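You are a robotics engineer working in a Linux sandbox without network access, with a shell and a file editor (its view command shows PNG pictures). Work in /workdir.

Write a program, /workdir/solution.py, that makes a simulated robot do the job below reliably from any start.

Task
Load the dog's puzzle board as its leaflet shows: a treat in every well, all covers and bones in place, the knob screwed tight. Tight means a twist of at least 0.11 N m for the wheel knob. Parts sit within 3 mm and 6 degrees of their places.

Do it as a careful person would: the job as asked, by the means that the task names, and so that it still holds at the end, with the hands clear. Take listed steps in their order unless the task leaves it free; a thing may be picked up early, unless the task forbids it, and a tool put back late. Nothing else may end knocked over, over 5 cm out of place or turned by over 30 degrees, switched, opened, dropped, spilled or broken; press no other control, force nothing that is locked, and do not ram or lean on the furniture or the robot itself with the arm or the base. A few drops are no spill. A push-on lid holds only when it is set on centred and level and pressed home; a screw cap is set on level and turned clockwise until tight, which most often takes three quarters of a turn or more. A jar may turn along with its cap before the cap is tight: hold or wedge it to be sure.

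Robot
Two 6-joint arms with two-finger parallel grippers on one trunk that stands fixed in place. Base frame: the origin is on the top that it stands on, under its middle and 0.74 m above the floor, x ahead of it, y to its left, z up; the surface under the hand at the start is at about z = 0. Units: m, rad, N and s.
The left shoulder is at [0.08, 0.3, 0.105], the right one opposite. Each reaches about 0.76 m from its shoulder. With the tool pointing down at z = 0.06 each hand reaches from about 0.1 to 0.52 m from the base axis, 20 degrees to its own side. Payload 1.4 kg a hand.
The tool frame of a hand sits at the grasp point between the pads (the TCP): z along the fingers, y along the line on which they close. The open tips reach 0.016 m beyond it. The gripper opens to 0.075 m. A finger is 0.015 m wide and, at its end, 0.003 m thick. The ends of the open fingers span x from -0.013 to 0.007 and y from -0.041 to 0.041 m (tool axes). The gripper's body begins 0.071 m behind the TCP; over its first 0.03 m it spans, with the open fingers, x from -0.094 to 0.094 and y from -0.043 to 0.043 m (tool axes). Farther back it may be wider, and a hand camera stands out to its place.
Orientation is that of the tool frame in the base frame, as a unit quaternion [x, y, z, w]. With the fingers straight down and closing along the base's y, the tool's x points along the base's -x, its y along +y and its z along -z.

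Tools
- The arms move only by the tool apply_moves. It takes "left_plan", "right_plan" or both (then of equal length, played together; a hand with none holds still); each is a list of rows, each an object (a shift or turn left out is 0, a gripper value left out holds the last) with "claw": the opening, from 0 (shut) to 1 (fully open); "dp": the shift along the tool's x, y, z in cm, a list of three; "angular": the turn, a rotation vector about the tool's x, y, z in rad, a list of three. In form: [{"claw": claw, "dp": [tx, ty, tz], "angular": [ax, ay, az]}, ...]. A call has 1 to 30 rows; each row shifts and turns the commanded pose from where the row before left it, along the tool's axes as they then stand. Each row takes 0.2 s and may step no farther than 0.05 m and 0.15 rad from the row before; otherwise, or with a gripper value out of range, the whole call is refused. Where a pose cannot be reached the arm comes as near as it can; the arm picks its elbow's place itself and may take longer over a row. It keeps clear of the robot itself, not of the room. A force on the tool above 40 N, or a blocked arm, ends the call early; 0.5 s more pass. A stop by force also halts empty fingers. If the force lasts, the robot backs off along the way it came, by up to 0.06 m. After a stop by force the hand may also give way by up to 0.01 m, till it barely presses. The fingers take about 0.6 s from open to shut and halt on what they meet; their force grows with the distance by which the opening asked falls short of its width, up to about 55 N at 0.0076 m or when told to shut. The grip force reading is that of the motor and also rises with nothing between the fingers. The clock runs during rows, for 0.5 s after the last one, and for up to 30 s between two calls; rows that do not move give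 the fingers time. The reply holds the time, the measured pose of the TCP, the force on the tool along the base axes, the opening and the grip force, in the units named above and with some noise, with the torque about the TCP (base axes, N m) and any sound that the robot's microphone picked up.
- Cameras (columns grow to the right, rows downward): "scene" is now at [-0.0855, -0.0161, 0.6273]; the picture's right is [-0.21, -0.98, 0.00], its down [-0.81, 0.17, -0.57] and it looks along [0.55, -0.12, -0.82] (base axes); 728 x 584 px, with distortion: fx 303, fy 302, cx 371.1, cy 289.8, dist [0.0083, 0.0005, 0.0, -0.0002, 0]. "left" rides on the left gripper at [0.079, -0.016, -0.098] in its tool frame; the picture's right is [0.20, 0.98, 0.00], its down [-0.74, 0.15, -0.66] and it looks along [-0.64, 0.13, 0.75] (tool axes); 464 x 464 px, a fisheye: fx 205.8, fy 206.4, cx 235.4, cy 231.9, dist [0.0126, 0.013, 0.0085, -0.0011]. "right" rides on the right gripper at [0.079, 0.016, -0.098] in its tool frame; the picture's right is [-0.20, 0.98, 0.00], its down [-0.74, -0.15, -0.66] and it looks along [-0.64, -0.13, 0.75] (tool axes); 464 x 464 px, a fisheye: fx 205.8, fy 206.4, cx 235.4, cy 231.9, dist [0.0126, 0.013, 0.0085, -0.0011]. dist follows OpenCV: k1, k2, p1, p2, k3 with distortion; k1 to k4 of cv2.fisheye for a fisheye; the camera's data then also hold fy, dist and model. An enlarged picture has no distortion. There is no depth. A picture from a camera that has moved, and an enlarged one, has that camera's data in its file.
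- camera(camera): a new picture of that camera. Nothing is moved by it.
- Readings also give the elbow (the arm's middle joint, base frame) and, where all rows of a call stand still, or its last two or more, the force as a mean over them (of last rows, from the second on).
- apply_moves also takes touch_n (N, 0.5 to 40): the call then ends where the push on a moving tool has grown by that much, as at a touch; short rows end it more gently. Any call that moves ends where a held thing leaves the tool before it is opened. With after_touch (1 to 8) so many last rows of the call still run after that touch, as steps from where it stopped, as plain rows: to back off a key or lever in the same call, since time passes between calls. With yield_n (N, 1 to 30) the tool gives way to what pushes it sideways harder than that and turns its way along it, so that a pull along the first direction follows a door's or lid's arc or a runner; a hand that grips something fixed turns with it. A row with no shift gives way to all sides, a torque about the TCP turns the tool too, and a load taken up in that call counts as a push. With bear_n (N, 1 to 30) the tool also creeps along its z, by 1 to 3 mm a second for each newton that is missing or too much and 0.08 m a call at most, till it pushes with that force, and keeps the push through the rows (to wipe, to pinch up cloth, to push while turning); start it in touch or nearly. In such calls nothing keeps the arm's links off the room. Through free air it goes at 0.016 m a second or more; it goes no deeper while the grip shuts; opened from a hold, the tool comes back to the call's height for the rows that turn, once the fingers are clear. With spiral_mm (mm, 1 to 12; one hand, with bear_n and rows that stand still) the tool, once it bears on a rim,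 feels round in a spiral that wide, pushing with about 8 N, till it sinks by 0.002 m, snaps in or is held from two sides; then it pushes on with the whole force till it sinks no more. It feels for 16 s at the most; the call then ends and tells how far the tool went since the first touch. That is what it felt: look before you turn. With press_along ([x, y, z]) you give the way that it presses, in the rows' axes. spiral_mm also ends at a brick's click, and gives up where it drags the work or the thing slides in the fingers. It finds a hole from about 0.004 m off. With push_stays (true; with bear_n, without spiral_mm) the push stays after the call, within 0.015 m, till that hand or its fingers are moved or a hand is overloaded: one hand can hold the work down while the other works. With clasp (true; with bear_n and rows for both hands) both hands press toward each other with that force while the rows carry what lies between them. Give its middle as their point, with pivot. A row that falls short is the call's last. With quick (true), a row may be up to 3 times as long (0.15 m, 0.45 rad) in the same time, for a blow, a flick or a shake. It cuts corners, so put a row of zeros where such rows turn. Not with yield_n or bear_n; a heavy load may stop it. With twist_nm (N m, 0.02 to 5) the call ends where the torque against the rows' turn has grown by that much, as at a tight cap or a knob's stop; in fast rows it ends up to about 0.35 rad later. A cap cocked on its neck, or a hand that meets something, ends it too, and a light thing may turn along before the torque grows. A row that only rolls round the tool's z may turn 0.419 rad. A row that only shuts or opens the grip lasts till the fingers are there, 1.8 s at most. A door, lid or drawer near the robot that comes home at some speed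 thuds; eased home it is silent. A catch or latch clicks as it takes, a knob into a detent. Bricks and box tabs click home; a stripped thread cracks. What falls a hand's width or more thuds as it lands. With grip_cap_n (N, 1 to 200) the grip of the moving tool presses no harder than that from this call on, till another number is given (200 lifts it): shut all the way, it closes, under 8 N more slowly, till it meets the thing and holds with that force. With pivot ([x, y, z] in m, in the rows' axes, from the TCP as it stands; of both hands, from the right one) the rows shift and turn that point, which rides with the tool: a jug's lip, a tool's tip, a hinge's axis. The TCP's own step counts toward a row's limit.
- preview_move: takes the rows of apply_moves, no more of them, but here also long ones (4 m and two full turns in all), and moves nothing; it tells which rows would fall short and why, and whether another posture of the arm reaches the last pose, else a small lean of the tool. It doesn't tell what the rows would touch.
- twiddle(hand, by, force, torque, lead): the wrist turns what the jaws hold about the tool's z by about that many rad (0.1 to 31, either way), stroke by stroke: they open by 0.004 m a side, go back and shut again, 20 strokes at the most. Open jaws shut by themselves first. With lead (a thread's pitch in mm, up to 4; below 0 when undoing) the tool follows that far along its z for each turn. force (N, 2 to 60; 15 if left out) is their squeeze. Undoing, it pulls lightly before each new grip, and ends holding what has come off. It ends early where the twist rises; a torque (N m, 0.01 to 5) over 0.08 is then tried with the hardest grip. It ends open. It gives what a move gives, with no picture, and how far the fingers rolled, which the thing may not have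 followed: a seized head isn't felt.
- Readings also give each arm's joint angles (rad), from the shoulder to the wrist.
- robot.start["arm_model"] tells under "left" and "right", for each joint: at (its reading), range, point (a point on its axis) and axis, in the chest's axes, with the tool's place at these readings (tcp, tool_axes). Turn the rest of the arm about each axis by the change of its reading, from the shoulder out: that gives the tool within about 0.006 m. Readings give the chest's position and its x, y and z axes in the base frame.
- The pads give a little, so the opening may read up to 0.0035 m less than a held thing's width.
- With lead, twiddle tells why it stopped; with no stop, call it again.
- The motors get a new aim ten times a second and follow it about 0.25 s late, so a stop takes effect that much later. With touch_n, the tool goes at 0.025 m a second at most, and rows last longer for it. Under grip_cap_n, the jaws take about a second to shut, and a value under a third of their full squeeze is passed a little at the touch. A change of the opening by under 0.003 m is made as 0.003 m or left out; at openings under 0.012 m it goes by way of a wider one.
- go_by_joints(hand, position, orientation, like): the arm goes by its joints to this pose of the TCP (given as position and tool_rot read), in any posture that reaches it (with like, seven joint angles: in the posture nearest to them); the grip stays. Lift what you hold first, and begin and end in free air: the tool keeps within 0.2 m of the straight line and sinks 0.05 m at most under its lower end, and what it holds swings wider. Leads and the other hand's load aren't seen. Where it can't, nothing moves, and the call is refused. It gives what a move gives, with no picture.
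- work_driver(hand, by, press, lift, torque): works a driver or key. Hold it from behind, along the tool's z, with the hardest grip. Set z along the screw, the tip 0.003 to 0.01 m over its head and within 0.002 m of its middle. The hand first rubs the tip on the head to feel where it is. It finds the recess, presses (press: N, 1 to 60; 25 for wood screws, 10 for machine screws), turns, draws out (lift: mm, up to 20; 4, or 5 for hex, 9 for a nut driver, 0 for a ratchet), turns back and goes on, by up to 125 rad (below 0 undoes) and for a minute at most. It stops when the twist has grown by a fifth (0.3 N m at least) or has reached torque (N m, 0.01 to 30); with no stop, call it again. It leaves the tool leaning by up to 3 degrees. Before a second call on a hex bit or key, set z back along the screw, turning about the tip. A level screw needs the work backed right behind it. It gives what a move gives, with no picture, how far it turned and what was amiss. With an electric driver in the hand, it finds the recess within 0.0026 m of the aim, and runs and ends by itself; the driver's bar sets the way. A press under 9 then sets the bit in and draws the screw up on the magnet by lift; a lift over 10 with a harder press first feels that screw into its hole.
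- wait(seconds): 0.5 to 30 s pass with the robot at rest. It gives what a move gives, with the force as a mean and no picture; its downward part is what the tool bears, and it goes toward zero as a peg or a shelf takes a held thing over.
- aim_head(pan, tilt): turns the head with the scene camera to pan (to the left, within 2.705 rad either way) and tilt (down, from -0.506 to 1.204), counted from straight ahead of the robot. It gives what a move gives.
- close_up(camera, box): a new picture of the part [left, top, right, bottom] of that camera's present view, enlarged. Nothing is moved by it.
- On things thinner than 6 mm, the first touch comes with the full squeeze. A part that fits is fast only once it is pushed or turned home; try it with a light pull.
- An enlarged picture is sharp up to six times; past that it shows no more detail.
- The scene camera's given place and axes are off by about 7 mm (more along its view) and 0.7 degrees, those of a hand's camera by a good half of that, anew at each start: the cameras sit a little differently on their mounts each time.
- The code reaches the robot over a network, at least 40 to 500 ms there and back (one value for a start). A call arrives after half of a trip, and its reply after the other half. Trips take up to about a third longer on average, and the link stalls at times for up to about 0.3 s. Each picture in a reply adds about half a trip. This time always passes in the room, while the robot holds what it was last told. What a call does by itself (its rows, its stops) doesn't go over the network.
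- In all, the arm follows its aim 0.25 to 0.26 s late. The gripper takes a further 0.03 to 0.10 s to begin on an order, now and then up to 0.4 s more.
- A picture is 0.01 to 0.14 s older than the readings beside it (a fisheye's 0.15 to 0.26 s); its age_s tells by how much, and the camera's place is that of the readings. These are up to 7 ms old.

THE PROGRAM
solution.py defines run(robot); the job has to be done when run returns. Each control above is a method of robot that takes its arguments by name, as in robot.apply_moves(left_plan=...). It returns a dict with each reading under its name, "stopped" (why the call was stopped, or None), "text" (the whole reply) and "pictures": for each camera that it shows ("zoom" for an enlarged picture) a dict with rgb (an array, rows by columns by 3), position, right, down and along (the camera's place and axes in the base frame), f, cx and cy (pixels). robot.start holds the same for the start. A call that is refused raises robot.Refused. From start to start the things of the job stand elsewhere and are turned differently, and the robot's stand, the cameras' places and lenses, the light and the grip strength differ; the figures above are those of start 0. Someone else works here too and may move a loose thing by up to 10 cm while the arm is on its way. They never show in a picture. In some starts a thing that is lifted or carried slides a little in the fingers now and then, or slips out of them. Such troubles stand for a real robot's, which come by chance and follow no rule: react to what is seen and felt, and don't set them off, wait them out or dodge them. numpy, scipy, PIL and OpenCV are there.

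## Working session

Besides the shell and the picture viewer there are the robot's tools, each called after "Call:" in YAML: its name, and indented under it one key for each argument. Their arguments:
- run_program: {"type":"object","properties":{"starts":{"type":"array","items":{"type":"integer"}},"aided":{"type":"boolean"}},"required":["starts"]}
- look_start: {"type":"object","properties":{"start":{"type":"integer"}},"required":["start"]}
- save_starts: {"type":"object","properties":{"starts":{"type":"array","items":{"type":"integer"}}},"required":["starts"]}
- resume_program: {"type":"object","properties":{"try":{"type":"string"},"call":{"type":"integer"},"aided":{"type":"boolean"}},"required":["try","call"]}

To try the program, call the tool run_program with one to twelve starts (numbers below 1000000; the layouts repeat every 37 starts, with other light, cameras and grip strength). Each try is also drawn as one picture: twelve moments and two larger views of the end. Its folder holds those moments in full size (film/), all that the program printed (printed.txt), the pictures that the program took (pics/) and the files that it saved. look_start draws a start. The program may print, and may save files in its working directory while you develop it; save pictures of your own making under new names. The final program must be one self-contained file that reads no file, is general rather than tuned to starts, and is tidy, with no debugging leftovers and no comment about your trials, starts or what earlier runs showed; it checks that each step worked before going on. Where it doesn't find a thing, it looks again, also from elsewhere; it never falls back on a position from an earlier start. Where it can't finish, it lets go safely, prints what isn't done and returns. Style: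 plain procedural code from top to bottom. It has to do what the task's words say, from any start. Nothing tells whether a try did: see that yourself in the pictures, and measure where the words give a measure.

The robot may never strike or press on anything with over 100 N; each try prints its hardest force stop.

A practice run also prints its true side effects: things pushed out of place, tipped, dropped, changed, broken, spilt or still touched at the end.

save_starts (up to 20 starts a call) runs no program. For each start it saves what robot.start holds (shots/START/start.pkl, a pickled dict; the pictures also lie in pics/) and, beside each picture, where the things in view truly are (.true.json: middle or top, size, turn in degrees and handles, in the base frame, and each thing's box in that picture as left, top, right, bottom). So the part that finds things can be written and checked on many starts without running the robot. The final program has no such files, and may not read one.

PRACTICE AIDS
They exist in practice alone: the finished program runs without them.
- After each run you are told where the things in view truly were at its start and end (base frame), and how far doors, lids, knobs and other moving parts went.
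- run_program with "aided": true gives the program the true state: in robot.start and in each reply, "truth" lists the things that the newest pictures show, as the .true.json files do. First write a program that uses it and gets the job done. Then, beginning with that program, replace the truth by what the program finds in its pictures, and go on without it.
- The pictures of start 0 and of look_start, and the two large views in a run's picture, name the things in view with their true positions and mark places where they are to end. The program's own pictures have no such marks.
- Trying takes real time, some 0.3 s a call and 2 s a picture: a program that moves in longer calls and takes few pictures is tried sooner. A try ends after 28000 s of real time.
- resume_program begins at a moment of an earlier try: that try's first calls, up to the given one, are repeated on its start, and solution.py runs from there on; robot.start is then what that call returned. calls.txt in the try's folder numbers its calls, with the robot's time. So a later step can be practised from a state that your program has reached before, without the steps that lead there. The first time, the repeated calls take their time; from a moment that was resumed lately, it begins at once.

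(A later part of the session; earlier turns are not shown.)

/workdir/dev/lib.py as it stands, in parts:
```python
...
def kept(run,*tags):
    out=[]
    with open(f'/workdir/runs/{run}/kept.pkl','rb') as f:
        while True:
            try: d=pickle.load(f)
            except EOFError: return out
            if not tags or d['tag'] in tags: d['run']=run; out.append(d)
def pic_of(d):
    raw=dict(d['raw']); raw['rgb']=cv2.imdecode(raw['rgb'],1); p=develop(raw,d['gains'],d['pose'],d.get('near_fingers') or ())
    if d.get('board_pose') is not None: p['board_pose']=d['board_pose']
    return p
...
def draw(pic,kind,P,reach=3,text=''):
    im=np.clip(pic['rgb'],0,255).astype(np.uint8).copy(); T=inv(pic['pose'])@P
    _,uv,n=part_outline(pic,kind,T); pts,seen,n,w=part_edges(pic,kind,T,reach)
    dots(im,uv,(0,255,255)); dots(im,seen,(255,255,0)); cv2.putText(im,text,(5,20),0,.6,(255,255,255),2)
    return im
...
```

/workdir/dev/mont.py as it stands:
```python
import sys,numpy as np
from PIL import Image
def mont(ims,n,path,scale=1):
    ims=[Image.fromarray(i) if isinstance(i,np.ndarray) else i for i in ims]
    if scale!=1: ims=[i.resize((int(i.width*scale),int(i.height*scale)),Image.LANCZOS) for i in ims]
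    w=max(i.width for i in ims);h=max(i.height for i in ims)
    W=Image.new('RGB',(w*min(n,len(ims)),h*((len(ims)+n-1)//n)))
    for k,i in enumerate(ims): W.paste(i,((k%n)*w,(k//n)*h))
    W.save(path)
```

```bash
cd /workdir && ls runs/018_start0 runs/018_start0/film | head -40; grep -n "LOST\|STOPPED\|TEXT" runs/018_start0/log.txt runs/018_start13/log.txt; tail -40 runs/018_start0/log.txt | cut -c1-220; cat src/b_vision.py
```

```text
runs/018_start0:
calls.txt
film
film.png
kept.pkl
log.txt
pics
printed.txt
solution.py
states

runs/018_start0/film:
00_0s.png
01_18s.png
02_72s.png
03_113s.png
04_163s.png
05_229s.png
06_356s.png
07_452s.png
08_572s.png
09_674s.png
10_837s.png
11_897s.png
runs/018_start0/log.txt:382:   STOPPED apply_moves 754.9 stopped in row 15 (left hand): the torque grew by the amount asked; the commanded pose is now the measured one
runs/018_start0/log.txt:439:   STOPPED apply_moves 855.6 stopped in row 6 (left hand): the held thing left the tool; the commanded pose is now the measured one
runs/018_start0/log.txt:441:   LOST cup 0.01 [388.52 -30.38  87.67]
runs/018_start13/log.txt:379:   STOPPED apply_moves 727.4 stopped in row 11 (right hand): the torque grew by the amount asked; the commanded pose is now the measured one
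runs/018_start13/log.txt:554:   STOPPED apply_moves 1008.2 stopped in row 4 (right hand): the held thing left the tool; the commanded pose is now the measured one
runs/018_start13/log.txt:556:   LOST bone 0.02 [ 238.62 -208.51   94.65]
    spot cup left [502.96  30.71] 0.0 fit 0.86 vs [-2.3, 14.4, 0.1, 0.0]
    near look 0.77 [-0.19 -0.05 -0.01] vs [-2.5, 14.3, 0.1, 0.0]
      settle [ 0.59  0.25 -0.83] [0.12 0.03 0.14]
    gripped 38.4 12.9
    travel left risk 0.0 height 0.12 in 0.0
   STOPPED apply_moves 855.6 stopped in row 6 (left hand): the held thing left the tool; the commanded pose is now the measured one
      miss [71.53  8.21 36.32] [  8.24   9.44 -21.97  11.73   3.7    8.52]
   LOST cup 0.01 [388.52 -30.38  87.67]
cup 2 time 855.6 call 470
  board from head 0.9
  survey board vs [-0.2, 11.0, 0.0, 1.7] tray [370. 270.] 90.0
    spot cup scene [521.4  -1.4] 0.0 fit 0.38 vs [5.8, 12.4, 0.3, 0.0]
        [ spot 208 ]
    spot cup scene [ 657.8 -146.6] 0.0 fit 0.03 vs [135.0, -133.0, -0.0, 0.0]
        [ spot 209 ]
    spot cup scene [ 600.6 -142.2] 0.0 fit 0.08 vs [66.8, -132.8, -0.1, 0.0]
        [ spot 210 ]
    spot cup scene [629.2  66.8] 0.0 fit 0.11 vs [105.3, 74.3, -0.0, 0.0]
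        [ spot 211 ]
    spot slider scene [516. -74.] 0.0 fit 0.97 vs [-1.3, 15.0, 2.4, 1.9]
    spot slider scene [ 345. -287.] 0.0 fit 1.0 vs [5.8, 11.0, 2.3, 1.2]
    spot bone scene [ 229.6 -276.4] 0.0 fit 0.99 vs [7.2, 6.6, -0.2, 1.3]
    spot bone scene [ 338.8 -410.8] 0.0 fit 1.0 vs [11.4, 9.0, -1.0, 1.6]
  walls (np.float64(-0.8), np.float64(0.4600000000000011))
  survey found {'treat': 7, 'wheel': 1, 'knob': 1, 'cup': 1, 'slider': 2, 'bone': 2}
     check scene cup 2 0.02 [-2.16 -0.07 -0.    0.   -0.04 -0.  ] vs [-84.1, 11.0, -0.0, 0.0]
        [ check 216 ]
    travel right risk 14.85 height 0.06 in 0.5
      miss [-0.67 -1.75 -0.37] [-0.14 -0.32  0.48 -0.13  0.09 -0.15]
      board 454 508 [-0.12 -0.45  0.02 -0.02  0.08  0.05]
     check right cup 2 0.02 [-0.01 -0.18 -0.    0.17 -0.01 -0.  ] vs [-84.6, 8.9, 0.0, 0.0]
        [ check 217 ]
    travel left risk 3.41 height 0.06 in 0.0
      miss [2.27 1.43 1.71] [ 0.21  0.04 -0.43 -0.21 -0.2   0.08]
    travel left risk 0.0 height 0.06 in 0.0
      miss [-0.33  0.93 -0.05] [ 0.27 -0.03  0.03  0.16  0.21  0.13]
    travel left risk 0.0 height 0.06 in 0.0
      miss [ 0.78 -0.08 -0.01] [ 0.19  0.06 -0.05 -0.02  0.06  0.17]
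UNFINISHED ['cup 2', 'slider 1', 'slider 2', 'bone 1', 'bone 2'] no loose cup was found
END 897.2 36.83
# ---------------------------------------------------------------- pictures

def develop(raw, gains, camera_pose, fingers=()):
    """A picture with its colour cast taken out, its hue and saturation, its camera's pose, and where fingers show."""
    pic = {key: raw[key] for key in ('f', 'fy', 'cx', 'cy', 'dist', 'model') if key in raw}
    if 'dist' in raw:
        pic['cx'], pic['cy'] = raw['cx'] - 0.5, raw['cy'] - 0.45
    rgb = raw['rgb'].astype(np.float32) * np.float32(gains)
    soft = cv2.GaussianBlur(rgb, (0, 0), 1.0) + 1
    red, green, blue = np.moveaxis(soft, 2, 0)
    value = soft.max(2)
    pic.update(rgb=cv2.GaussianBlur(rgb, (0, 0), 0.6), soft=soft, value=value, pose=camera_pose,
               hue=(green - blue) / np.maximum(red - blue, 2), sat=1 - soft.min(2) / value,
               warm=(red > green) & (red > blue))
    pic['finger'] = (((pic['sat'] < 0.33) & (value < 85)) | (value < 22)) & (shadow(pic, fingers) > 0)
    pic['near_fingers'] = fingers  #DBG
    pic['raw'] = raw  #DBG
    pic['gains'] = gains  #DBG
    return pic


def given_pose(raw):
    axes = Rotation.from_matrix(np.c_[raw['right'], raw['down'], raw['along']]).as_matrix()
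    return pose(axes, raw['position'])


def project(pic, points):
    """The pixels of points that are given in the camera's frame."""
    x, y, z = points[..., 0], points[..., 1], points[..., 2]
    if pic.get('model') == 'fisheye':
        r = np.hypot(x, y) + 1e-12
        angle = np.arctan2(r, z)
        scale = angle * np.polyval([*pic['dist'][::-1], 1], angle * angle) / r
    else:
        scale = 1 / np.maximum(z, 1e-3)
        if 'dist' in pic:
            r2 = np.minimum((x * x + y * y) * scale * scale, 9)
            scale = scale * (1 + r2 * (pic['dist'][0] + r2 * pic['dist'][1]))
    return np.stack([pic['f'] * x * scale + pic['cx'], pic.get('fy', pic['f']) * y * scale + pic['cy']], -1)


def pixels(pic, points):
    """The pixels of points that are given in the base frame."""
    return project(pic, apply(inv(pic['pose']), points))


def in_view(pic, uv, margin=3):
    rows, columns = pic['value'].shape
    u, v = uv[..., 0], uv[..., 1]
    seen = (u > margin) & (u < columns - 1 - margin) & (v > margin) & (v < rows - 1 - margin)
    if pic.get('model') == 'fisheye':
        seen &= np.hypot(u - columns / 2, v - rows / 2) < columns / 2 - 5 - margin
    return seen


def sample(image, uv):
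    flat = uv.reshape(uv.shape[0], -1, 2).astype(np.float32)
    values = cv2.remap(np.asarray(image, np.float32), flat[..., 0], flat[..., 1], cv2.INTER_LINEAR,
                       borderMode=cv2.BORDER_REPLICATE)
    return values.reshape(uv.shape[:-1] + image.shape[2:])


def colour(pic, kind):
    """How much each pixel has the colour of a kind of thing, from 0 to 1."""
    if kind not in pic:
        red, green, blue = np.moveaxis(pic['soft'], 2, 0)
        hue, sat, warm, value = pic['hue'], pic['sat'], pic['warm'], pic['value']
        if kind == 'wheel':
            match = ramp(green / np.maximum(red, blue), 1.02, 1.25) * ramp(blue / red, 0.6, 0.85) * ramp(value, 15, 25)
        elif kind == 'slider':
            match = ramp(blue / red, 1.15, 1.6) * ramp(blue / green, 1.05, 1.25)
        elif kind == 'knob':
            match = warm * ramp(hue, 0.2, 0.12) * ramp(sat, 0.35, 0.48)
        elif kind == 'cup':
            match = warm * ramp(hue, 0.2, 0.27) * ramp(sat, 0.66, 0.76) * ramp(value, 40, 65)
        elif kind == 'treat':
            match = warm * ramp(hue, 0.1, 0.17) * ramp(hue, 0.38, 0.31) * ramp(sat, 0.35, 0.48) * ramp(sat, 0.9, 0.82)
        elif kind == 'bone':
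            match = ramp(sat, 0.36, 0.2) * ramp(value, 70, 100)
        elif kind == 'table':
            match = warm * ramp(hue, 0.2, 0.26) * ramp(sat, 0.3, 0.4) * ramp(sat, 0.85, 0.78) * ramp(value, 35, 50)
        elif kind == 'board':
            match = warm * ramp(hue, 0.45, 0.52) * ramp(sat, 0.2, 0.3) * ramp(value, 60, 90)
        else:
            match = warm * ramp(hue, 0.2, 0.27) * ramp(hue, 0.85, 0.75) * ramp(sat, 0.2, 0.3)
        pic[kind] = match.astype(np.float32)
    return pic[kind]


def outline_colour(pic, kind):
    """An image that falls at a part's outline, also where its side mirrors what lies next to it."""
    if kind == 'knob':
        return colour(pic, kind) - colour(pic, 'wheel')
    if kind == 'slider':
        shaded = ramp(pic['soft'][..., 2] / pic['soft'][..., 0], 0.7, 0.95) * ramp(pic['value'], 110, 80)
        return np.maximum(colour(pic, kind), shaded)
    return colour(pic, kind)


def cast_gains(raw):
    """The gains that give the wooden top, which fills most of the picture, its known colour."""
    rgb = cv2.GaussianBlur(raw['rgb'].astype(np.float32), (0, 0), 2).reshape(-1, 3) + 1
    ratios = rgb[:, 1:] / rgb[:, :1]
    wood = (rgb[:, 0] > 70) & (ratios[:, 0] > 0.5) & (ratios[:, 0] < 0.8) & (ratios[:, 1] > 0.28) & (ratios[:, 1] < 0.63)
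    wood &= ratios[:, 0] - ratios[:, 1] < 0.53 * (1 - ratios[:, 1])
    if wood.sum() < 2000:
        return np.ones(3)
    return np.r_[1, np.array([0.655, 0.435]) / np.median(ratios[wood], 0)]


# ---------------------------------------------------------------- edge fitting

def slope_of(pic, T, points, normals):
    """The pixels of the points and how they move along their normals with each twist of T."""
    uv = project(pic, apply(T, points))
    steps = np.concatenate([np.broadcast_to(np.eye(3)[:, None], (3, len(points), 3)),
                            np.cross(np.eye(3)[:, None], points[None])])
    moved = project(pic, apply(T, points + 1e-5 * steps))
    return uv, ((moved - uv) * normals).sum(2).T / 1e-5


def across(uv, normals, reach):
    """Sampling places on short lines across an edge, half a pixel apart, and their offsets."""
    offsets = np.arange(-reach - 3, reach + 3.01, 0.5)
    along = np.c_[normals[:, 1], -normals[:, 0]]
    return offsets, (uv[:, None, None] + offsets[None, :, None, None] * normals[:, None, None]
                     + np.array([-1.2, 0, 1.2])[None, None, :, None] * along[:, None, None])


def strongest(offsets, contrast, weight, reach, least):
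    """On each line the offset of the best contrast peak, and whether there is one."""
    middle = offsets[5:-5]
    peak = (contrast >= np.roll(contrast, 1, 1)) & (contrast >= np.roll(contrast, -1, 1))
    score = contrast * weight * peak * np.exp(-0.35 * (middle / reach) ** 2)
    k = score[:, 1:-1].argmax(1) + 1
    i = np.arange(len(k))
    a, b, c = contrast[i, k - 1], contrast[i, k], contrast[i, k + 1]
    fine = np.clip(0.5 * (a - c) / np.minimum(a - 2 * b + c, -1e-6), -1, 1)
    return middle[k] + 0.5 * fine, score[i, k] > least


def align(pics, edges, T, prior, spread, pivot, reaches):
    """Moves the pose T (thing in camera) until the thing's edges lie on those of the pictures.

    The thing is believed to be at prior, within spread along and about the axes of pivot.
    Gives the pose, the number of edge points that fit, and the number that should show."""
    fitting = wanted = 0
    for reach in reaches:
        found = [(pic, *edges(pic, T, reach)) for pic in pics]
        wanted = sum(item[4] for item in found)
        found = [item for item in found if len(item[1])]
        fitting = 0
        for _ in range(3 if found else 0):
            rows, gaps = [], []
            for pic, points, seen, normals, _ in found:
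                uv, J = slope_of(pic, T @ pivot, apply(inv(pivot), points), normals)
                rows.append(J)
                gaps.append(((seen - uv) * normals).sum(1))
            J, gap = np.vstack(rows), np.concatenate(gaps)
            weight = 1 / (1 + (gap / max(0.25 * reach, 0.5)) ** 2) / max(0.7, 0.3 * reach) ** 2
            drift = untwist(inv(prior @ pivot) @ T @ pivot)
            step = np.linalg.solve(J.T @ (J * weight[:, None]) + np.diag(spread ** -2.0),
                                   J.T @ (weight * gap) - drift / spread ** 2)
            T = T @ pivot @ twist(step) @ inv(pivot)
            fitting = int((abs(gap) < max(0.5 * reach, 0.8)).sum())
    return twist(untwist(T)), fitting, wanted


# ---------------------------------------------------------------- the board in a picture

def relief(xy, margin=0.0):
    """The board's height over its top at places in its frame; what is high counts as wider by margin."""
    y = xy[..., 1]
    aside = np.minimum(abs(xy[..., 0] - TRACKS[0]), abs(xy[..., 0] - TRACKS[1]))
    height = np.where((abs(xy) < BOARD_HALF + np.expand_dims(margin, -1)).all(-1), 0.0, -BOARD_TOP)
    height[(aside < 21.1 * MM - margin) & (abs(y + 2 * MM) < 52 * MM - margin)] = -RECESS
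    for seat in SEATS:
        height[distance(xy, seat) < 22.8 * MM - margin] = -RECESS
    for well, depth in WELLS:
        height[distance(xy, well) < WELL_RADIUS - margin] = -depth
    height[(abs(aside - 21 * MM) < 5.2 * MM + margin) & (abs(y - 28 * MM) < 28 * MM + margin)] = RAIL_TOP
    height[distance(xy, POST) < 4 * MM + margin] = POST_TOP
    return height


def behind_board(eye, points):
    """Which points the board hides from the eye; both are given in its frame."""
    hidden = np.zeros(len(points), bool)
    for level in (-RECESS, 0.0, RAIL_TOP):
        share = (level - points[:, 2]) / (eye[2] - points[:, 2])
        crossing = points[:, :2] + share[:, None] * (eye[:2] - points[:, :2])
        hidden |= (points[:, 2] < level - 0.2 * MM) & (relief(crossing, 0.7 * MM) >= level)
    return hidden


def board_model():
    """Points on the board's edges and the level directions to their brighter sides."""
    points, normals = [], []

    def circle(centre, z, radius, count):
        points.extend(ring(radius * MM, z, centre, count))
        normals.extend(ring(1, count=count))

    def line(a, b, z, normal, count):
        t = np.linspace(0.07, 0.93, count)[:, None]
        points.extend(np.c_[np.array(a) * (1 - t) + np.array(b) * t, np.full(count, z)] * MM)
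        normals.extend([(*normal, 0)] * count)

    for s in (-1, 1):
        line((-180, 85 * s), (180, 85 * s), 0, (0, -s), 70)
        line((165 * s, -92), (165 * s, 92), 0, (-s, 0), 36)
    for well in WHEEL_WELLS:
        circle(well, 0, 15, 32)
    for seat in SEATS:
        circle(seat, 0, 22.8, 48)
        circle(seat, -RECESS, 15, 32)
    for well in SLIDER_WELLS:
        x = well[0] / MM
        circle(well, -RECESS, 15, 32)
        line((x - 21, -54.1), (x + 21, -54.1), 0, (0, -1), 14)
        line((x - 13, 50), (x + 13, 50), 0, (0, 1), 8)
        for s in (-1, 1):
            line((x + 21.1 * s, -54), (x + 21.1 * s, -4), 0, (s, 0), 16)
            line((x + 15.8 * s, 0), (x + 15.8 * s, 56), 3.4, (-s, 0), 12)
            line((x + 26.2 * s, 0), (x + 26.2 * s, 56), 3.4, (s, 0), 12)
            line((x + 17 * s, -0.2), (x + 25 * s, -0.2), 3.4, (0, -1), 3)
            line((x + 17 * s, 56.1), (x + 25 * s, 56.1), 3.4, (0, 1), 3)
    return np.array(points), np.array(normals, float)


BOARD_POINTS, BOARD_NORMALS = board_model()


def board_outline(pic, T):
    """The board's edge points that its own shape does not hide, with their pixels and normals."""
    eye = inv(T)[:3, 3]
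    hidden = behind_board(eye, BOARD_POINTS)
    hidden |= (BOARD_POINTS[:, 2] > 0) & (((eye - BOARD_POINTS) * BOARD_NORMALS).sum(1) > 0)
    uv = project(pic, apply(T, BOARD_POINTS))
    shown = ~hidden & (apply(T, BOARD_POINTS)[:, 2] > 0.02) & in_view(pic, uv)
    points, outward, uv = BOARD_POINTS[shown], BOARD_NORMALS[shown], uv[shown]
    along = project(pic, apply(T, points + 1e-4 * np.cross(outward, [0, 0, 1]))) - uv
    normals = np.c_[along[:, 1], -along[:, 0]] / (np.hypot(*along.T)[:, None] + 1e-12)
    normals *= np.sign(((project(pic, apply(T, points + 1e-4 * outward)) - uv) * normals).sum(1))[:, None]
    return points, uv, normals


def board_edges(pic, T, reach):
    """Looks for the board's edges within reach pixels of where the pose T puts them."""
    points, uv, normals = board_outline(pic, T)
    if len(points):
        bare = sample(colour(pic, 'wood') * pic.get('uncovered', 1), uv[:, None])[:, 0] > 0.5
        points, uv, normals = points[bare], uv[bare], normals[bare]
    if not len(points):
        return points, uv, normals, 0
    offsets, places = across(uv, normals, reach)
    light = sample(pic['rgb'], places).mean(2) @ np.float32([0.3, 0.7, 0])
    wood = sample(colour(pic, 'wood'), places[:, :, 1])
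    rise = light[:, 7:-3] - light[:, 3:-7]
    weight = wood[:, 10:] * wood[:, :-10] / (light[:, 7:-3] + light[:, 3:-7] + 10)
    offset, good = strongest(offsets, rise, weight, reach, 0.028)
    seen = uv + (offset + 0.2)[:, None] * normals
    return points[good], seen[good], normals[good], len(points)


def board_guesses(pic, T, turn, step):
    """The few best poses of the board among those that differ from T by a turn of the camera."""
    points, _, normals = board_outline(pic, T)
    if len(points) < 30:
        return []
    light = cv2.GaussianBlur(np.log(pic['rgb'] @ np.float32([0.3, 0.7, 0]) + 10), (0, 0), 2.2)
    wood = cv2.erode(colour(pic, 'wood') * pic.get('uncovered', 1), np.ones((7, 7)))
    slopes = np.dstack([cv2.Sobel(light, cv2.CV_32F, 1, 0) * wood, cv2.Sobel(light, cv2.CV_32F, 0, 1) * wood])
    angles = np.arange(-turn, turn + 1e-6, step)
    turns = box(angles, angles, angles[::2])
    turned = np.einsum('kij,nj->kni', Rotation.from_rotvec(turns).as_matrix(), apply(T, points[::2]))
    scores = np.clip((sample(slopes, project(pic, turned)) * normals[::2]).sum(2), -0.3, 0.3).sum(1)
    best = []
    for k in np.argsort(-scores)[:60]:
        if all(np.linalg.norm(turns[k] - other) > 2.5 * step for other in best):
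            best.append(turns[k])
    return [twist(np.r_[0, 0, 0, t]) @ T for t in best[:4]]


def from_above(pic, image, z, cell, xs=MAP_X, ys=MAP_Y):
    """An image laid on the level plane at height z, 0 where out of view, and the cells' places."""
    x, y = np.meshgrid(np.arange(*xs, cell), np.arange(*ys, cell), indexing='ij')
    uv = pixels(pic, np.dstack([x, y, np.full(x.shape, z)]))
    return sample(image, uv) * in_view(pic, uv, 1), np.dstack([x, y])


def spot_slab(pic, evidence, half, z):
    """The pose, up to a half turn, of the rectangle at height z that stands out best in an image."""
    cell = 5 * MM
    top, places = from_above(pic, evidence, z, cell)
    grid = np.dstack(np.meshgrid(*[np.arange(-42, 43) * cell] * 2, indexing='ij'))
    best = (-np.inf, None)
    for yaw in np.arange(0, 180, 3) * DEG:
        beyond = (abs(grid @ rz(yaw)[:2, :2]) - half).max(2)
        inside, around = beyond < 0, (beyond > 0) & (beyond < 0.02)
        score = cv2.filter2D(top, -1, np.float32(inside / inside.sum() - around / around.sum()),
                             borderType=cv2.BORDER_CONSTANT)
        k = np.unravel_index(score.argmax(), score.shape)
        if score[k] > best[0]:
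            best = (score[k], upright(places[k], z, yaw))
    return best[1]


def shadow(pic, solids):
    """An image that is 1 where convex solids, given as points in the base frame, show."""
    image = np.zeros(pic['value'].shape, np.float32)
    for points in solids:
        seen = apply(inv(pic['pose']), points)
        if seen[:, 2].min() > 0.02:
            cv2.fillConvexPoly(image, cv2.convexHull(np.int32(np.round(project(pic, seen)))), 1.0)
    return cv2.dilate(image, np.ones((5, 5)))


# ---------------------------------------------------------------- parts in a picture

def turned_solid(*profile, centre=(0, 0)):
    return np.vstack([ring(r * MM, z * MM, np.array(centre) * MM) for r, z in profile])


def bevelled_plate(x, y, z):
    return np.vstack([box((-x, x), (1 - y, y - 1), (1, z - 1)), box((1 - x, x - 1), (-y, y), (1, z - 1)),
                      box((1 - x, x - 1), (1 - y, y - 1), (0, z))]) * MM


# Each part as a union of convex solids; of the wheel only its bright upper face counts.
SOLIDS = {
    'treat': [turned_solid((10.4, 0), (10.85, 1.5), (10.85, 9.7), (8.5, 12))],
    'wheel': [turned_solid((62, 5.7))],
    'knob': [turned_solid((15.9, 0), (15.9, 13), (13, 18.5), (6, 20.6))],
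    'cup': [turned_solid((22.1, 0), (22.1, 7.1), (18.15, 35.1), (13.5, 41))],
    'slider': [bevelled_plate(20, 22.9, 5.6), turned_solid((7.9, 5), (7.9, 23), (6.2, 27))],
    'bone': [turned_solid((10.1, 0), (10.5, 1), (10.5, 19.9), (8.6, 22), centre=(x, y))
             for x in (-9, 9) for y in (-15.2, 15.2)] + [box((-8.7, 8.7), (-15, 15), (0, 20.5)) * MM],
}
WHEEL_HOLE = ring(14 * MM, 5.7 * MM, (0, -38 * MM))
WHEEL_HUB = turned_solid((14, 6), (14, 23))


def flatten(T, points):
    seen = apply(T, points)
    return seen[:, :2] / np.maximum(seen[:, 2:], 0.01)


def within(corners, spots, margin):
    """Which spots lie inside a convex polygon whose corners run as those of cv2.convexHull do."""
    sides = np.roll(corners, -1, 0) - corners
    sides /= np.hypot(*sides.T)[:, None] + 1e-12
    toward = spots[:, None] - corners[None]
    return (sides[:, 0] * toward[..., 1] - sides[:, 1] * toward[..., 0]).min(1) > margin


def part_outline(pic, kind, T):
    """Points on a part's silhouette at the pose T, their pixels and their outward normals."""
    def hull(solid):
        return solid[cv2.convexHull(np.float32(flatten(T, solid)), returnPoints=False)[:, 0]]

    def walk(corners):
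        closed = np.vstack([corners, corners[:1]])
        lengths = np.r_[0, np.cumsum(np.hypot(*np.diff(flatten(T, closed), axis=0).T))]
        at = np.arange(0, lengths[-1], PARTS[kind]['radius'] / 22 / np.linalg.norm(T[:3, 3]))
        k = np.searchsorted(lengths, at, 'right') - 1
        sides = closed[k + 1] - closed[k]
        return closed[k] + sides * ((at - lengths[k]) / (lengths[k + 1] - lengths[k]))[:, None], sides

    if apply(T, np.vstack(SOLIDS[kind]))[:, 2].min() < 0.02:
        return np.zeros((0, 3)), np.zeros((0, 2)), np.zeros((0, 2))
    hulls = [hull(solid) for solid in SOLIDS[kind]]
    pieces = []
    for corners in hulls:
        points, sides = walk(corners)
        for other in hulls:
            if other is not corners:
                keep = ~within(flatten(T, other), flatten(T, points), -0.002)
                points, sides = points[keep], sides[keep]
        pieces.append((points, sides))
    if kind == 'wheel':
        points, sides = walk(hull(WHEEL_HOLE))
        keep = ~within(flatten(T, hull(WHEEL_HUB)), flatten(T, points), -0.002)
        pieces.append((points[keep], -sides[keep]))
    points, sides = (np.vstack(part) for part in zip(*pieces))
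    uv = project(pic, apply(T, points))
    along = project(pic, apply(T, points + 0.01 * sides)) - uv
    normals = np.c_[along[:, 1], -along[:, 0]] / (np.hypot(*along.T)[:, None] + 1e-12)
    if 'board_pose' in pic:
        camera = inv(pic['board_pose']) @ pic['pose']
        keep = ~behind_board(camera[:3, 3], apply(camera @ T, points))
        keep |= sample(colour(pic, kind), (uv + normals)[:, None])[:, 0] > 0.7
        points, uv, normals = points[keep], uv[keep], normals[keep]
    return points, uv, normals


def part_edges(pic, kind, T, reach):
    """Looks for a part's silhouette within reach pixels of where the pose T puts it."""
    points, uv, normals = part_outline(pic, kind, T)
    shown = in_view(pic, uv)
    if shown.any():
        shown &= sample(pic['finger'], uv[:, None] + np.array([-2, 0, 3])[:, None] * normals[:, None]).max(1) < 0.5
    points, uv, normals = points[shown], uv[shown], normals[shown]
    if not len(points):
        return points, uv, normals, 0
    offsets, places = across(uv, normals, reach)
    rgb = sample(pic['rgb'], places).mean(2)
    contrast = np.linalg.norm(rgb[:, 7:-3] - rgb[:, 3:-7], axis=2)
    own = sample(outline_colour(pic, kind), places[:, :, 1])
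    finger = sample(pic['finger'], places[:, :, 1])
    if kind == 'bone':
        sat = sample(pic['sat'], places).mean(2)
        weight = ramp(sat[:, 10:] - sat[:, :-10], 0.02, 0.1) * ramp(sat[:, :-10], 0.5, 0.4) * ramp(sat[:, 10:], 0.3, 0.42)
    else:
        weight = np.maximum(own[:, :-10] - own[:, 10:], 0)
    weight = weight * (1 - finger[:, 10:]) * (1 - finger[:, :-10])
    offset, good = strongest(offsets, contrast, weight, reach, 2.5)
    return points[good], (uv + offset[:, None] * normals)[good], normals[good], len(points)


def hole_turn(pic, T):
    """The turn that brings the hole of the wheel at T (in the camera) to where the picture shows it."""
    middle = WHEEL_HOLE.mean(0)
    turns = np.array([upright((0, 0), 0, yaw) for yaw in np.arange(0, 360, 1.5) * DEG])
    score = 0
    for size, weight in ((0.5, 0.4), (0.85, 0.6), (1.15, -0.6)):
        uv = project(pic, spread_out(T @ turns, middle + size * (WHEEL_HOLE - middle)))
        score = score + weight * (sample((1 - colour(pic, 'wheel')) * ~pic['finger'], uv) * in_view(pic, uv)).mean(1)
    return turns[score.argmax() if score.max() > max(0.35, score[0] + 0.08) else 0]


def fit_part(pic, kind, guesses, spread, pivot=np.eye(4), slack=6 * MM):
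    """A part's pose in the base frame and the share of its outline that fits.

    Of the guessed poses, each shifted in the picture by up to slack, the best is refined."""
    guesses = [inv(pic['pose']) @ guess for guess in guesses]
    per_m = pic['f'] / np.linalg.norm(guesses[0][:3, 3])
    step = max(1.0, min(slack, PARTS[kind]['radius']) / 8 * per_m)
    steps = np.arange(-slack * per_m, slack * per_m + 1e-6, step)
    shifts = box(steps, steps, [0])[:, :2]
    own = cv2.GaussianBlur(colour(pic, kind), (0, 0), 0.6 * step)
    free = cv2.erode(np.float32(~pic['finger']), np.ones((5, 5)))
    best, T, prior = -np.inf, guesses[0], guesses[0]
    for guess in guesses:
        points, uv, normals = part_outline(pic, kind, guess)
        if len(points) < 8:
            continue
        inner, outer = (uv[None, ::2] + shifts[:, None] + side * 1.5 * step * normals[::2] for side in (-1, 1))
        scores = ((sample(own, inner) - sample(own, outer)) * sample(free, outer) * in_view(pic, outer)).mean(1)
        if scores.max() > best:
            du, dv = shifts[scores.argmax()] / pic['f']
            best, prior = scores.max(), guess
            T = pose(guess[:3, :3], apply(twist([0, 0, 0, -dv, du, 0]), guess[:3, 3]))

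    def edges(pic, T, reach):
        return part_edges(pic, kind, T, reach)

    reaches = [max(2.0, k * step) for k in (3, 2, 1.3)] + [1.6 + 1.5 * PARTS[kind]['rough'] * per_m] * 2
    T, fitting, wanted = align([pic], edges, T, prior, spread, pivot, reaches)
    if kind == 'wheel':
        turn = hole_turn(pic, T)
        T, fitting, wanted = align([pic], edges, T @ turn, prior @ turn, spread, inv(turn) @ pivot, reaches[2:])
    whole = len(part_outline(pic, kind, T)[0])
    return pic['pose'] @ T, fitting / max(wanted, 0.4 * whole, 20)


def fit_standing(pic, kind, xy, z, yaws=None, slack=8 * MM, z_spread=1.5 * MM):
    """The pose of a part that stands upright near xy on a surface at height z, and how well it fits."""
    period = PARTS[kind]['period']
    yaws = np.arange(0, period or 0.1, 12 * DEG) if yaws is None else yaws
    spread = np.array([0.03, 0.03, z_spread, 0.3 * DEG, 0.3 * DEG, 15 * DEG if period else 1e-3])
    T, fit = fit_part(pic, kind, [upright(xy, z, yaw) for yaw in yaws], spread, slack=slack)
    if period:
        T, fit = fit_part(pic, kind, [upright(T[:2, 3], z, yaw_of(T))], spread, slack=2 * MM)
    return T, fit


def fit_askew(pic, kind, guesses, T, fit):
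    """Tries guessed poses, leaning every way, against a pose T and its fit. Gives the clearly better pair."""
    shape = PARTS[kind]
    leans = [np.eye(4)] + [twist([0, 0, 9 * DEG * shape['radius'], *axis]) for axis in ring(9 * DEG, count=6)]
    spread = np.array([0.02, 0.02, 5 * MM, 8 * DEG, 8 * DEG, 15 * DEG if shape['period'] else 1e-3])
    best = (T, fit)
    for lean in leans if fit < 0.85 else []:
        other = fit_part(pic, kind, [guess @ lean for guess in guesses], spread, slack=8 * MM)
        if other[1] > max(best[1], fit + 0.15, CLOSE_FIT):
            best = other
    return best


def spot_parts(pic, kind, z, xs=MAP_X, ys=MAP_Y):
    """Scores and places of blobs with the colour and size of a part that stands at height z."""
    part = PARTS[kind]
    cell = max(2 * MM, part['radius'] / 10)
    level = z + part['height'] * {'wheel': 0.2, 'slider': 0.25, 'bone': 0.9}.get(kind, 0.5)
    top, places = from_above(pic, colour(pic, kind), level, cell, xs, ys)
    r = np.hypot(*np.meshgrid(*[np.arange(-21, 22) * cell / part['radius']] * 2))
    core, rim = r < 0.8, (r > 1.35) & (r < 1.9)
    score = cv2.filter2D(top, -1, np.float32(core / core.sum() - 1.3 * rim / rim.sum()))
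    score = cv2.GaussianBlur(score, (0, 0), 1.0)
    peaks = (score > 0.2) & (score == ndimage.maximum_filter(score, int(2.4 * part['radius'] / cell) | 1))
    return list(zip(score[peaks], places[peaks]))
```

```bash
cd /workdir && cat > dev/slip1.py <<'E'
from lib import *
a=[d for d in kept('018_start0','spot') if d['n']==208][0]
b=[d for d in kept('018_start13','spot','map') if d['time']>1008]
print([(d['tag'],d['n'],d.get('kind'),d.get('fit')) for d in b][:12])
ims=[draw(pic_of(a),'cup',a['T'])]+[np.clip(pic_of(d)['rgb'],0,255).astype(np.uint8) for d in b[:5]]
cv2.imwrite('/workdir/pics/show.png',mont(ims,3)[...,::-1]) if False else None
ims=[cv2.resize(i,(560,450)) for i in ims]
cv2.imwrite('/workdir/pics/show.png',np.vstack([np.hstack(ims[:3]),np.hstack(ims[3:6])])[...,::-1])
E
cd dev && python slip1.py; tail -32 ../runs/018_start13/log.txt | cut -c1-200
```

```text
[('spot', 248, 'bone', 1.0), ('spot', 249, 'bone', 0.3669724770642202), ('spot', 250, 'bone', 0.15602836879432624), ('spot', 251, 'bone', 0.1619718309859155), ('spot', 252, 'bone', 0.042801556420233464), ('spot', 253, 'bone', 0.19014084507042253), ('map', 247, None, None), ('spot', 258, 'bone', 0.16455696202531644), ('spot', 259, 'bone', 0.11627906976744186), ('spot', 260, 'bone', 0.12727272727272726), ('spot', 261, 'bone', 1.0), ('spot', 263, 'bone', 0.15)]
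    spot bone right [ 287.2 -186.4] 0.0 fit 0.19 vs [-11.8, 6.4, 4.7, 82.4]
        [ spot 325 ]
    spot bone right [ 323.6 -497.2] 0.0 fit 0.0 vs [31.4, -316.5, 1.3, -3.1]
        [ spot 326 ]
    spot bone right [ 472. -528.] 0.0 fit 0.01 vs [186.0, -352.1, 0.0, -55.5]
        [ spot 327 ]
    spot bone right [ 388. -528.] 0.0 fit 0.14 vs [101.2, -352.3, 0.2, -40.2]
        [ spot 328 ]
    travel right risk 27.78 height 0.06 in 0.0
      miss [ 1.65  3.28 -0.46] [-0.57  0.95 -0.71  0.01 -0.64  0.12]
    spot bone right [ -3.16 -32.87] 0.0 fit 0.05 vs [-209.1, -89.6, -26.0, -2.4]
        [ spot 330 ]
    spot bone right [ 290.84 -192.47] 0.0 fit 0.14 vs [-2.6, -6.3, 0.9, 85.3]
        [ spot 331 ]
    spot bone right [-92.76  31.53] 0.0 fit 0.0 vs [-290.5, -17.0, -26.0, -42.2]
        [ spot 332 ]
    spot bone right [-92.76 115.53] 0.0 fit 0.0 vs [-307.6, 55.3, -25.3, 53.0]
        [ spot 333 ]
    travel right risk 28.36 height 0.06 in 0.0
      miss [ 0.55 -0.86  0.83] [-0.24  0.04 -0.22 -0.07 -0.46 -0.99]
    spot bone right [ 314.61 -511.39] 0.0 fit 0.07 vs [18.5, -329.0, 0.4, 19.0]
        [ spot 335 ]
    spot bone right [ 384.61 -516.99] 0.0 fit 0.14 vs [89.0, -334.5, 0.1, 7.5]
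        [ spot 336 ]
    spot bone right [ 337.01 -595.39] 0.0 fit 0.16 vs [39.5, -405.8, 0.5, 76.0]
        [ spot 337 ]
    spot bone right [ 465.81 -550.59] 0.0 fit 0.11 vs [182.8, -362.9, -0.1, -12.2]
        [ spot 338 ]
    spot bone right [ 409.81 -614.99] 0.0 fit 0.12 vs [132.7, -435.2, -0.5, -50.9]
        [ spot 339 ]
UNFINISHED ['bone 2'] no loose bone was found
END 1180.7 62.77
```

View /workdir/pics/show.png

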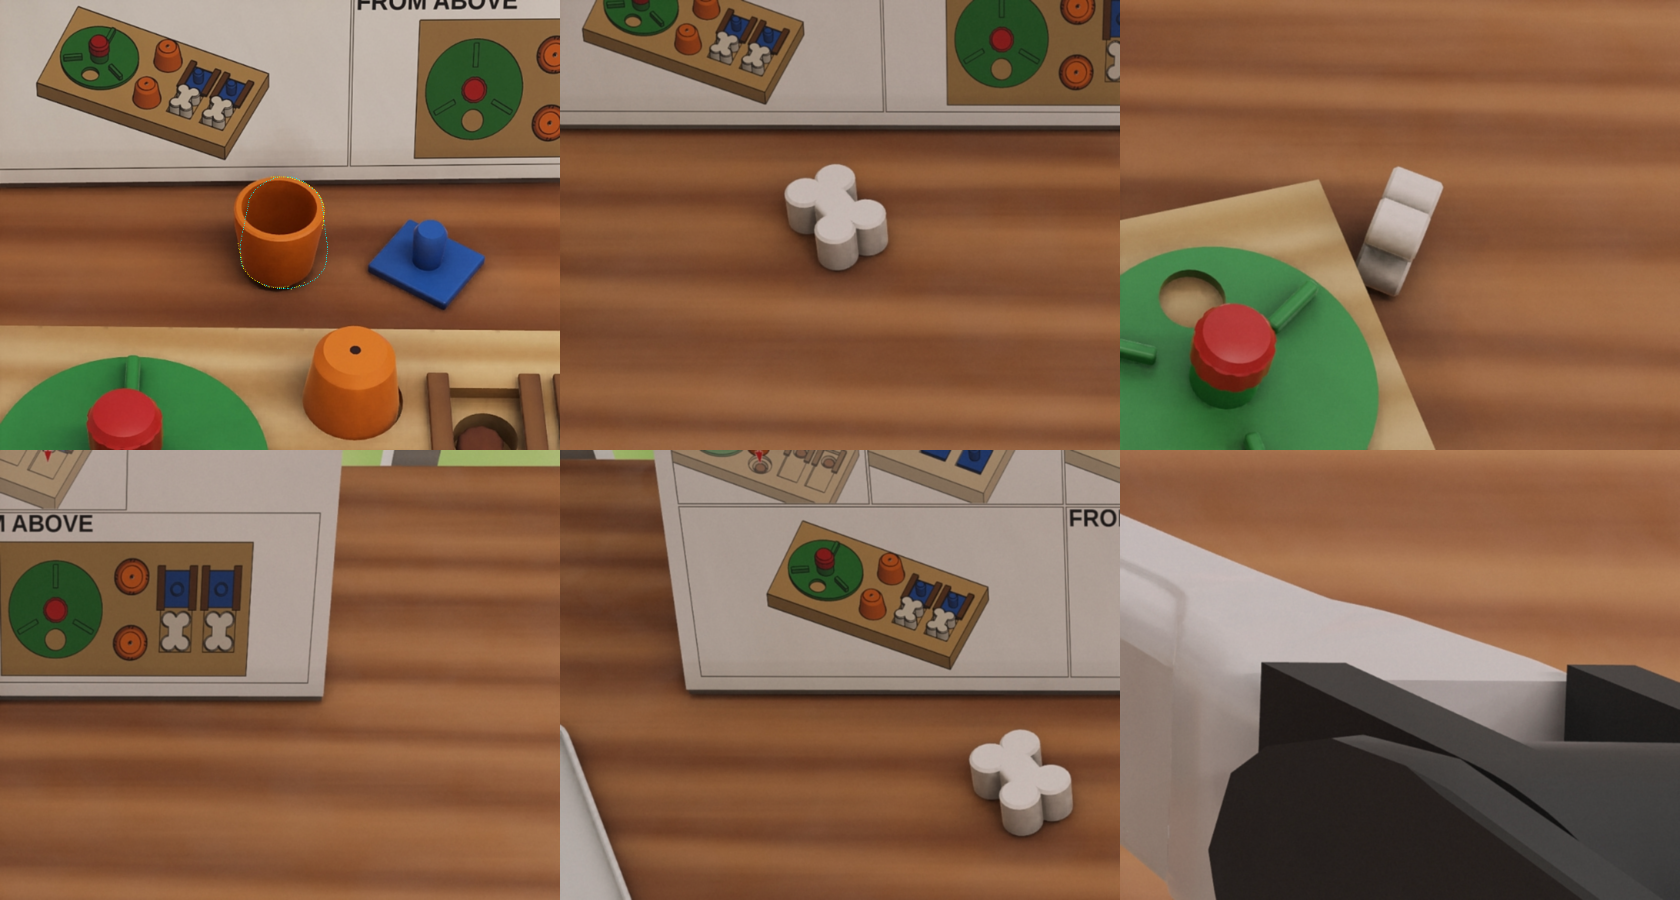

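```bash
cd /workdir && grep -c "left the tool" runs/*/log.txt | grep -v ":0"; grep -h -A2 "left the tool" runs/*/log.txt | cut -c1-150; for r in runs/0*_start0; do echo $r $(grep -c "^cup 2 time" $r/log.txt 2>/dev/null) $(grep -c "^END" $r/log.txt 2>/dev/null); done; cat dev/ed.py dev/events.sh dev/brief.sh dev/show2.py resume.sh
```

```text
runs/017_start4/log.txt:1
runs/018_start0/log.txt:1
runs/018_start13/log.txt:1
   STOPPED apply_moves 402.0 stopped in row 7 (left hand): the held thing left the tool; the commanded pose is now the measured one
   LOST wheel 0.0 [368.25   1.56  42.41]
wheel time 402.0 call 251
--
   STOPPED apply_moves 855.6 stopped in row 6 (left hand): the held thing left the tool; the commanded pose is now the measured one
      miss [71.53  8.21 36.32] [  8.24   9.44 -21.97  11.73   3.7    8.52]
   LOST cup 0.01 [388.52 -30.38  87.67]
--
   STOPPED apply_moves 1008.2 stopped in row 4 (right hand): the held thing left the tool; the commanded pose is now the measured one
      miss [  61.27 -273.11   42.79] [-33.97 -45.99  45.37   0.79   0.7  -37.59]
   LOST bone 0.02 [ 238.62 -208.51   94.65]
runs/002_start0
runs/003_start0
runs/004_start0
runs/005_start0
runs/006_start0 0 0
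runs/007_start0 0 0
runs/008_start0 0 1
runs/009_start0 0 1
runs/010_start0
runs/011_start0
runs/012_start0 0 1
runs/013_start0 0 0
runs/014_start0 0 0
runs/015_start0 0 0
runs/016_start0 0 0
runs/017_start0 0 1
runs/018_start0 2 1
A,B,C,D,E_=['/workdir/src/'+n for n in ('a_base.py','b_vision.py','c_motion.py','d_look.py','e_task.py')]
def sub(f,a,b,n=1):
    s=open(f).read(); assert s.count(a)>=1,(f,a)
    if n==1: assert s.count(a)==1,('many',f,a)
    open(f,'w').write(s.replace(a,b))
def between(f,a,b,new):
    s=open(f).read(); i=s.index(a); j=s.index(b,i+1) if b else len(s); open(f,'w').write(s[:i]+new+s[j:])
#!/bin/bash
# events.sh run
for d in /workdir/runs/$1_start*; do echo "== ${d##*/}: $(awk '/ time [0-9.]* call/{sub(/ time.*/,""); name=$0; n[name]++; if(n[name]==2) printf "%s", ""} /LOST|MOVED|STUCK|NOT SEATED|BLOCKED|NO GRIP|STOPPED|UNFINISHED|TEXT/{s=$0; gsub(/ +/," ",s); printf "\n   %s:%s", name, substr(s,1,'${2:-110}')} END{printf "\n   rounds:"; for(k in n) if(n[k]>1 && k!="audit") printf " %s x%d", k, n[k]}' $d/log.txt | uniq -c | sed 's/^ *1 //' )"; done
#!/bin/bash
# brief.sh run from-pattern [lines]
sed -n "/^$2/,\$p" /workdir/runs/$1/log.txt | grep -v "settle\|      miss\|\[ spot\|\[ near\|\[ held\|\[ check\|      board [0-9]\|spot .* scene" | cut -c1-${4:-140} | head -${3:-100}
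# show2.py run:tags:kind:first:count ...
import sys; sys.path.insert(0,'/workdir/dev')
from lib import *
ims=[]
for a in sys.argv[1:]:
    run,tags,kind,first,count=a.split(':')
    for d in [d for d in kept(run,*tags.split(',')) if d['n']>=int(first) and (kind=='any' or d.get('kind')==kind)][:int(count)]:
        p=pic_of(d)
        if 'kind' in d: ims.append(draw(p,d['kind'],d['T'],3,f"{run[4:]} {d['tag']} {d['n']} {d['fit']:.2f}"))
        else: ims.append(drawb(p,d.get('board'),f"{run[4:]} {d['tag']} {d['n']}"))
ims=[cv2.resize(im,(464,464*im.shape[0]//im.shape[1])) for im in ims]
cols=4 if len(ims)>6 else 3
H=max(im.shape[0] for im in ims); out=np.zeros((H*((len(ims)+cols-1)//cols),464*cols,3),np.uint8)
for k,im in enumerate(ims): out[H*(k//cols):H*(k//cols)+im.shape[0],464*(k%cols):464*(k%cols+1)]=im
cv2.imwrite('/workdir/pics/show.png',out[...,::-1]); print(len(ims))
#!/bin/bash
# resume.sh run call [extra file]
cd /workdir; ./build.sh $3
python - "$1" "$2" <<'PY'
import sys,base64
b=base64.b64encode(open(f'runs/{sys.argv[1]}/states/{sys.argv[2]}','rb').read()).decode()
s=open('solution.py').read().replace('RESUME = None  #DBG',f'RESUME = "{b}"  #DBG'); open('solution.py','w').write(s); print(len(b))
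PY
```

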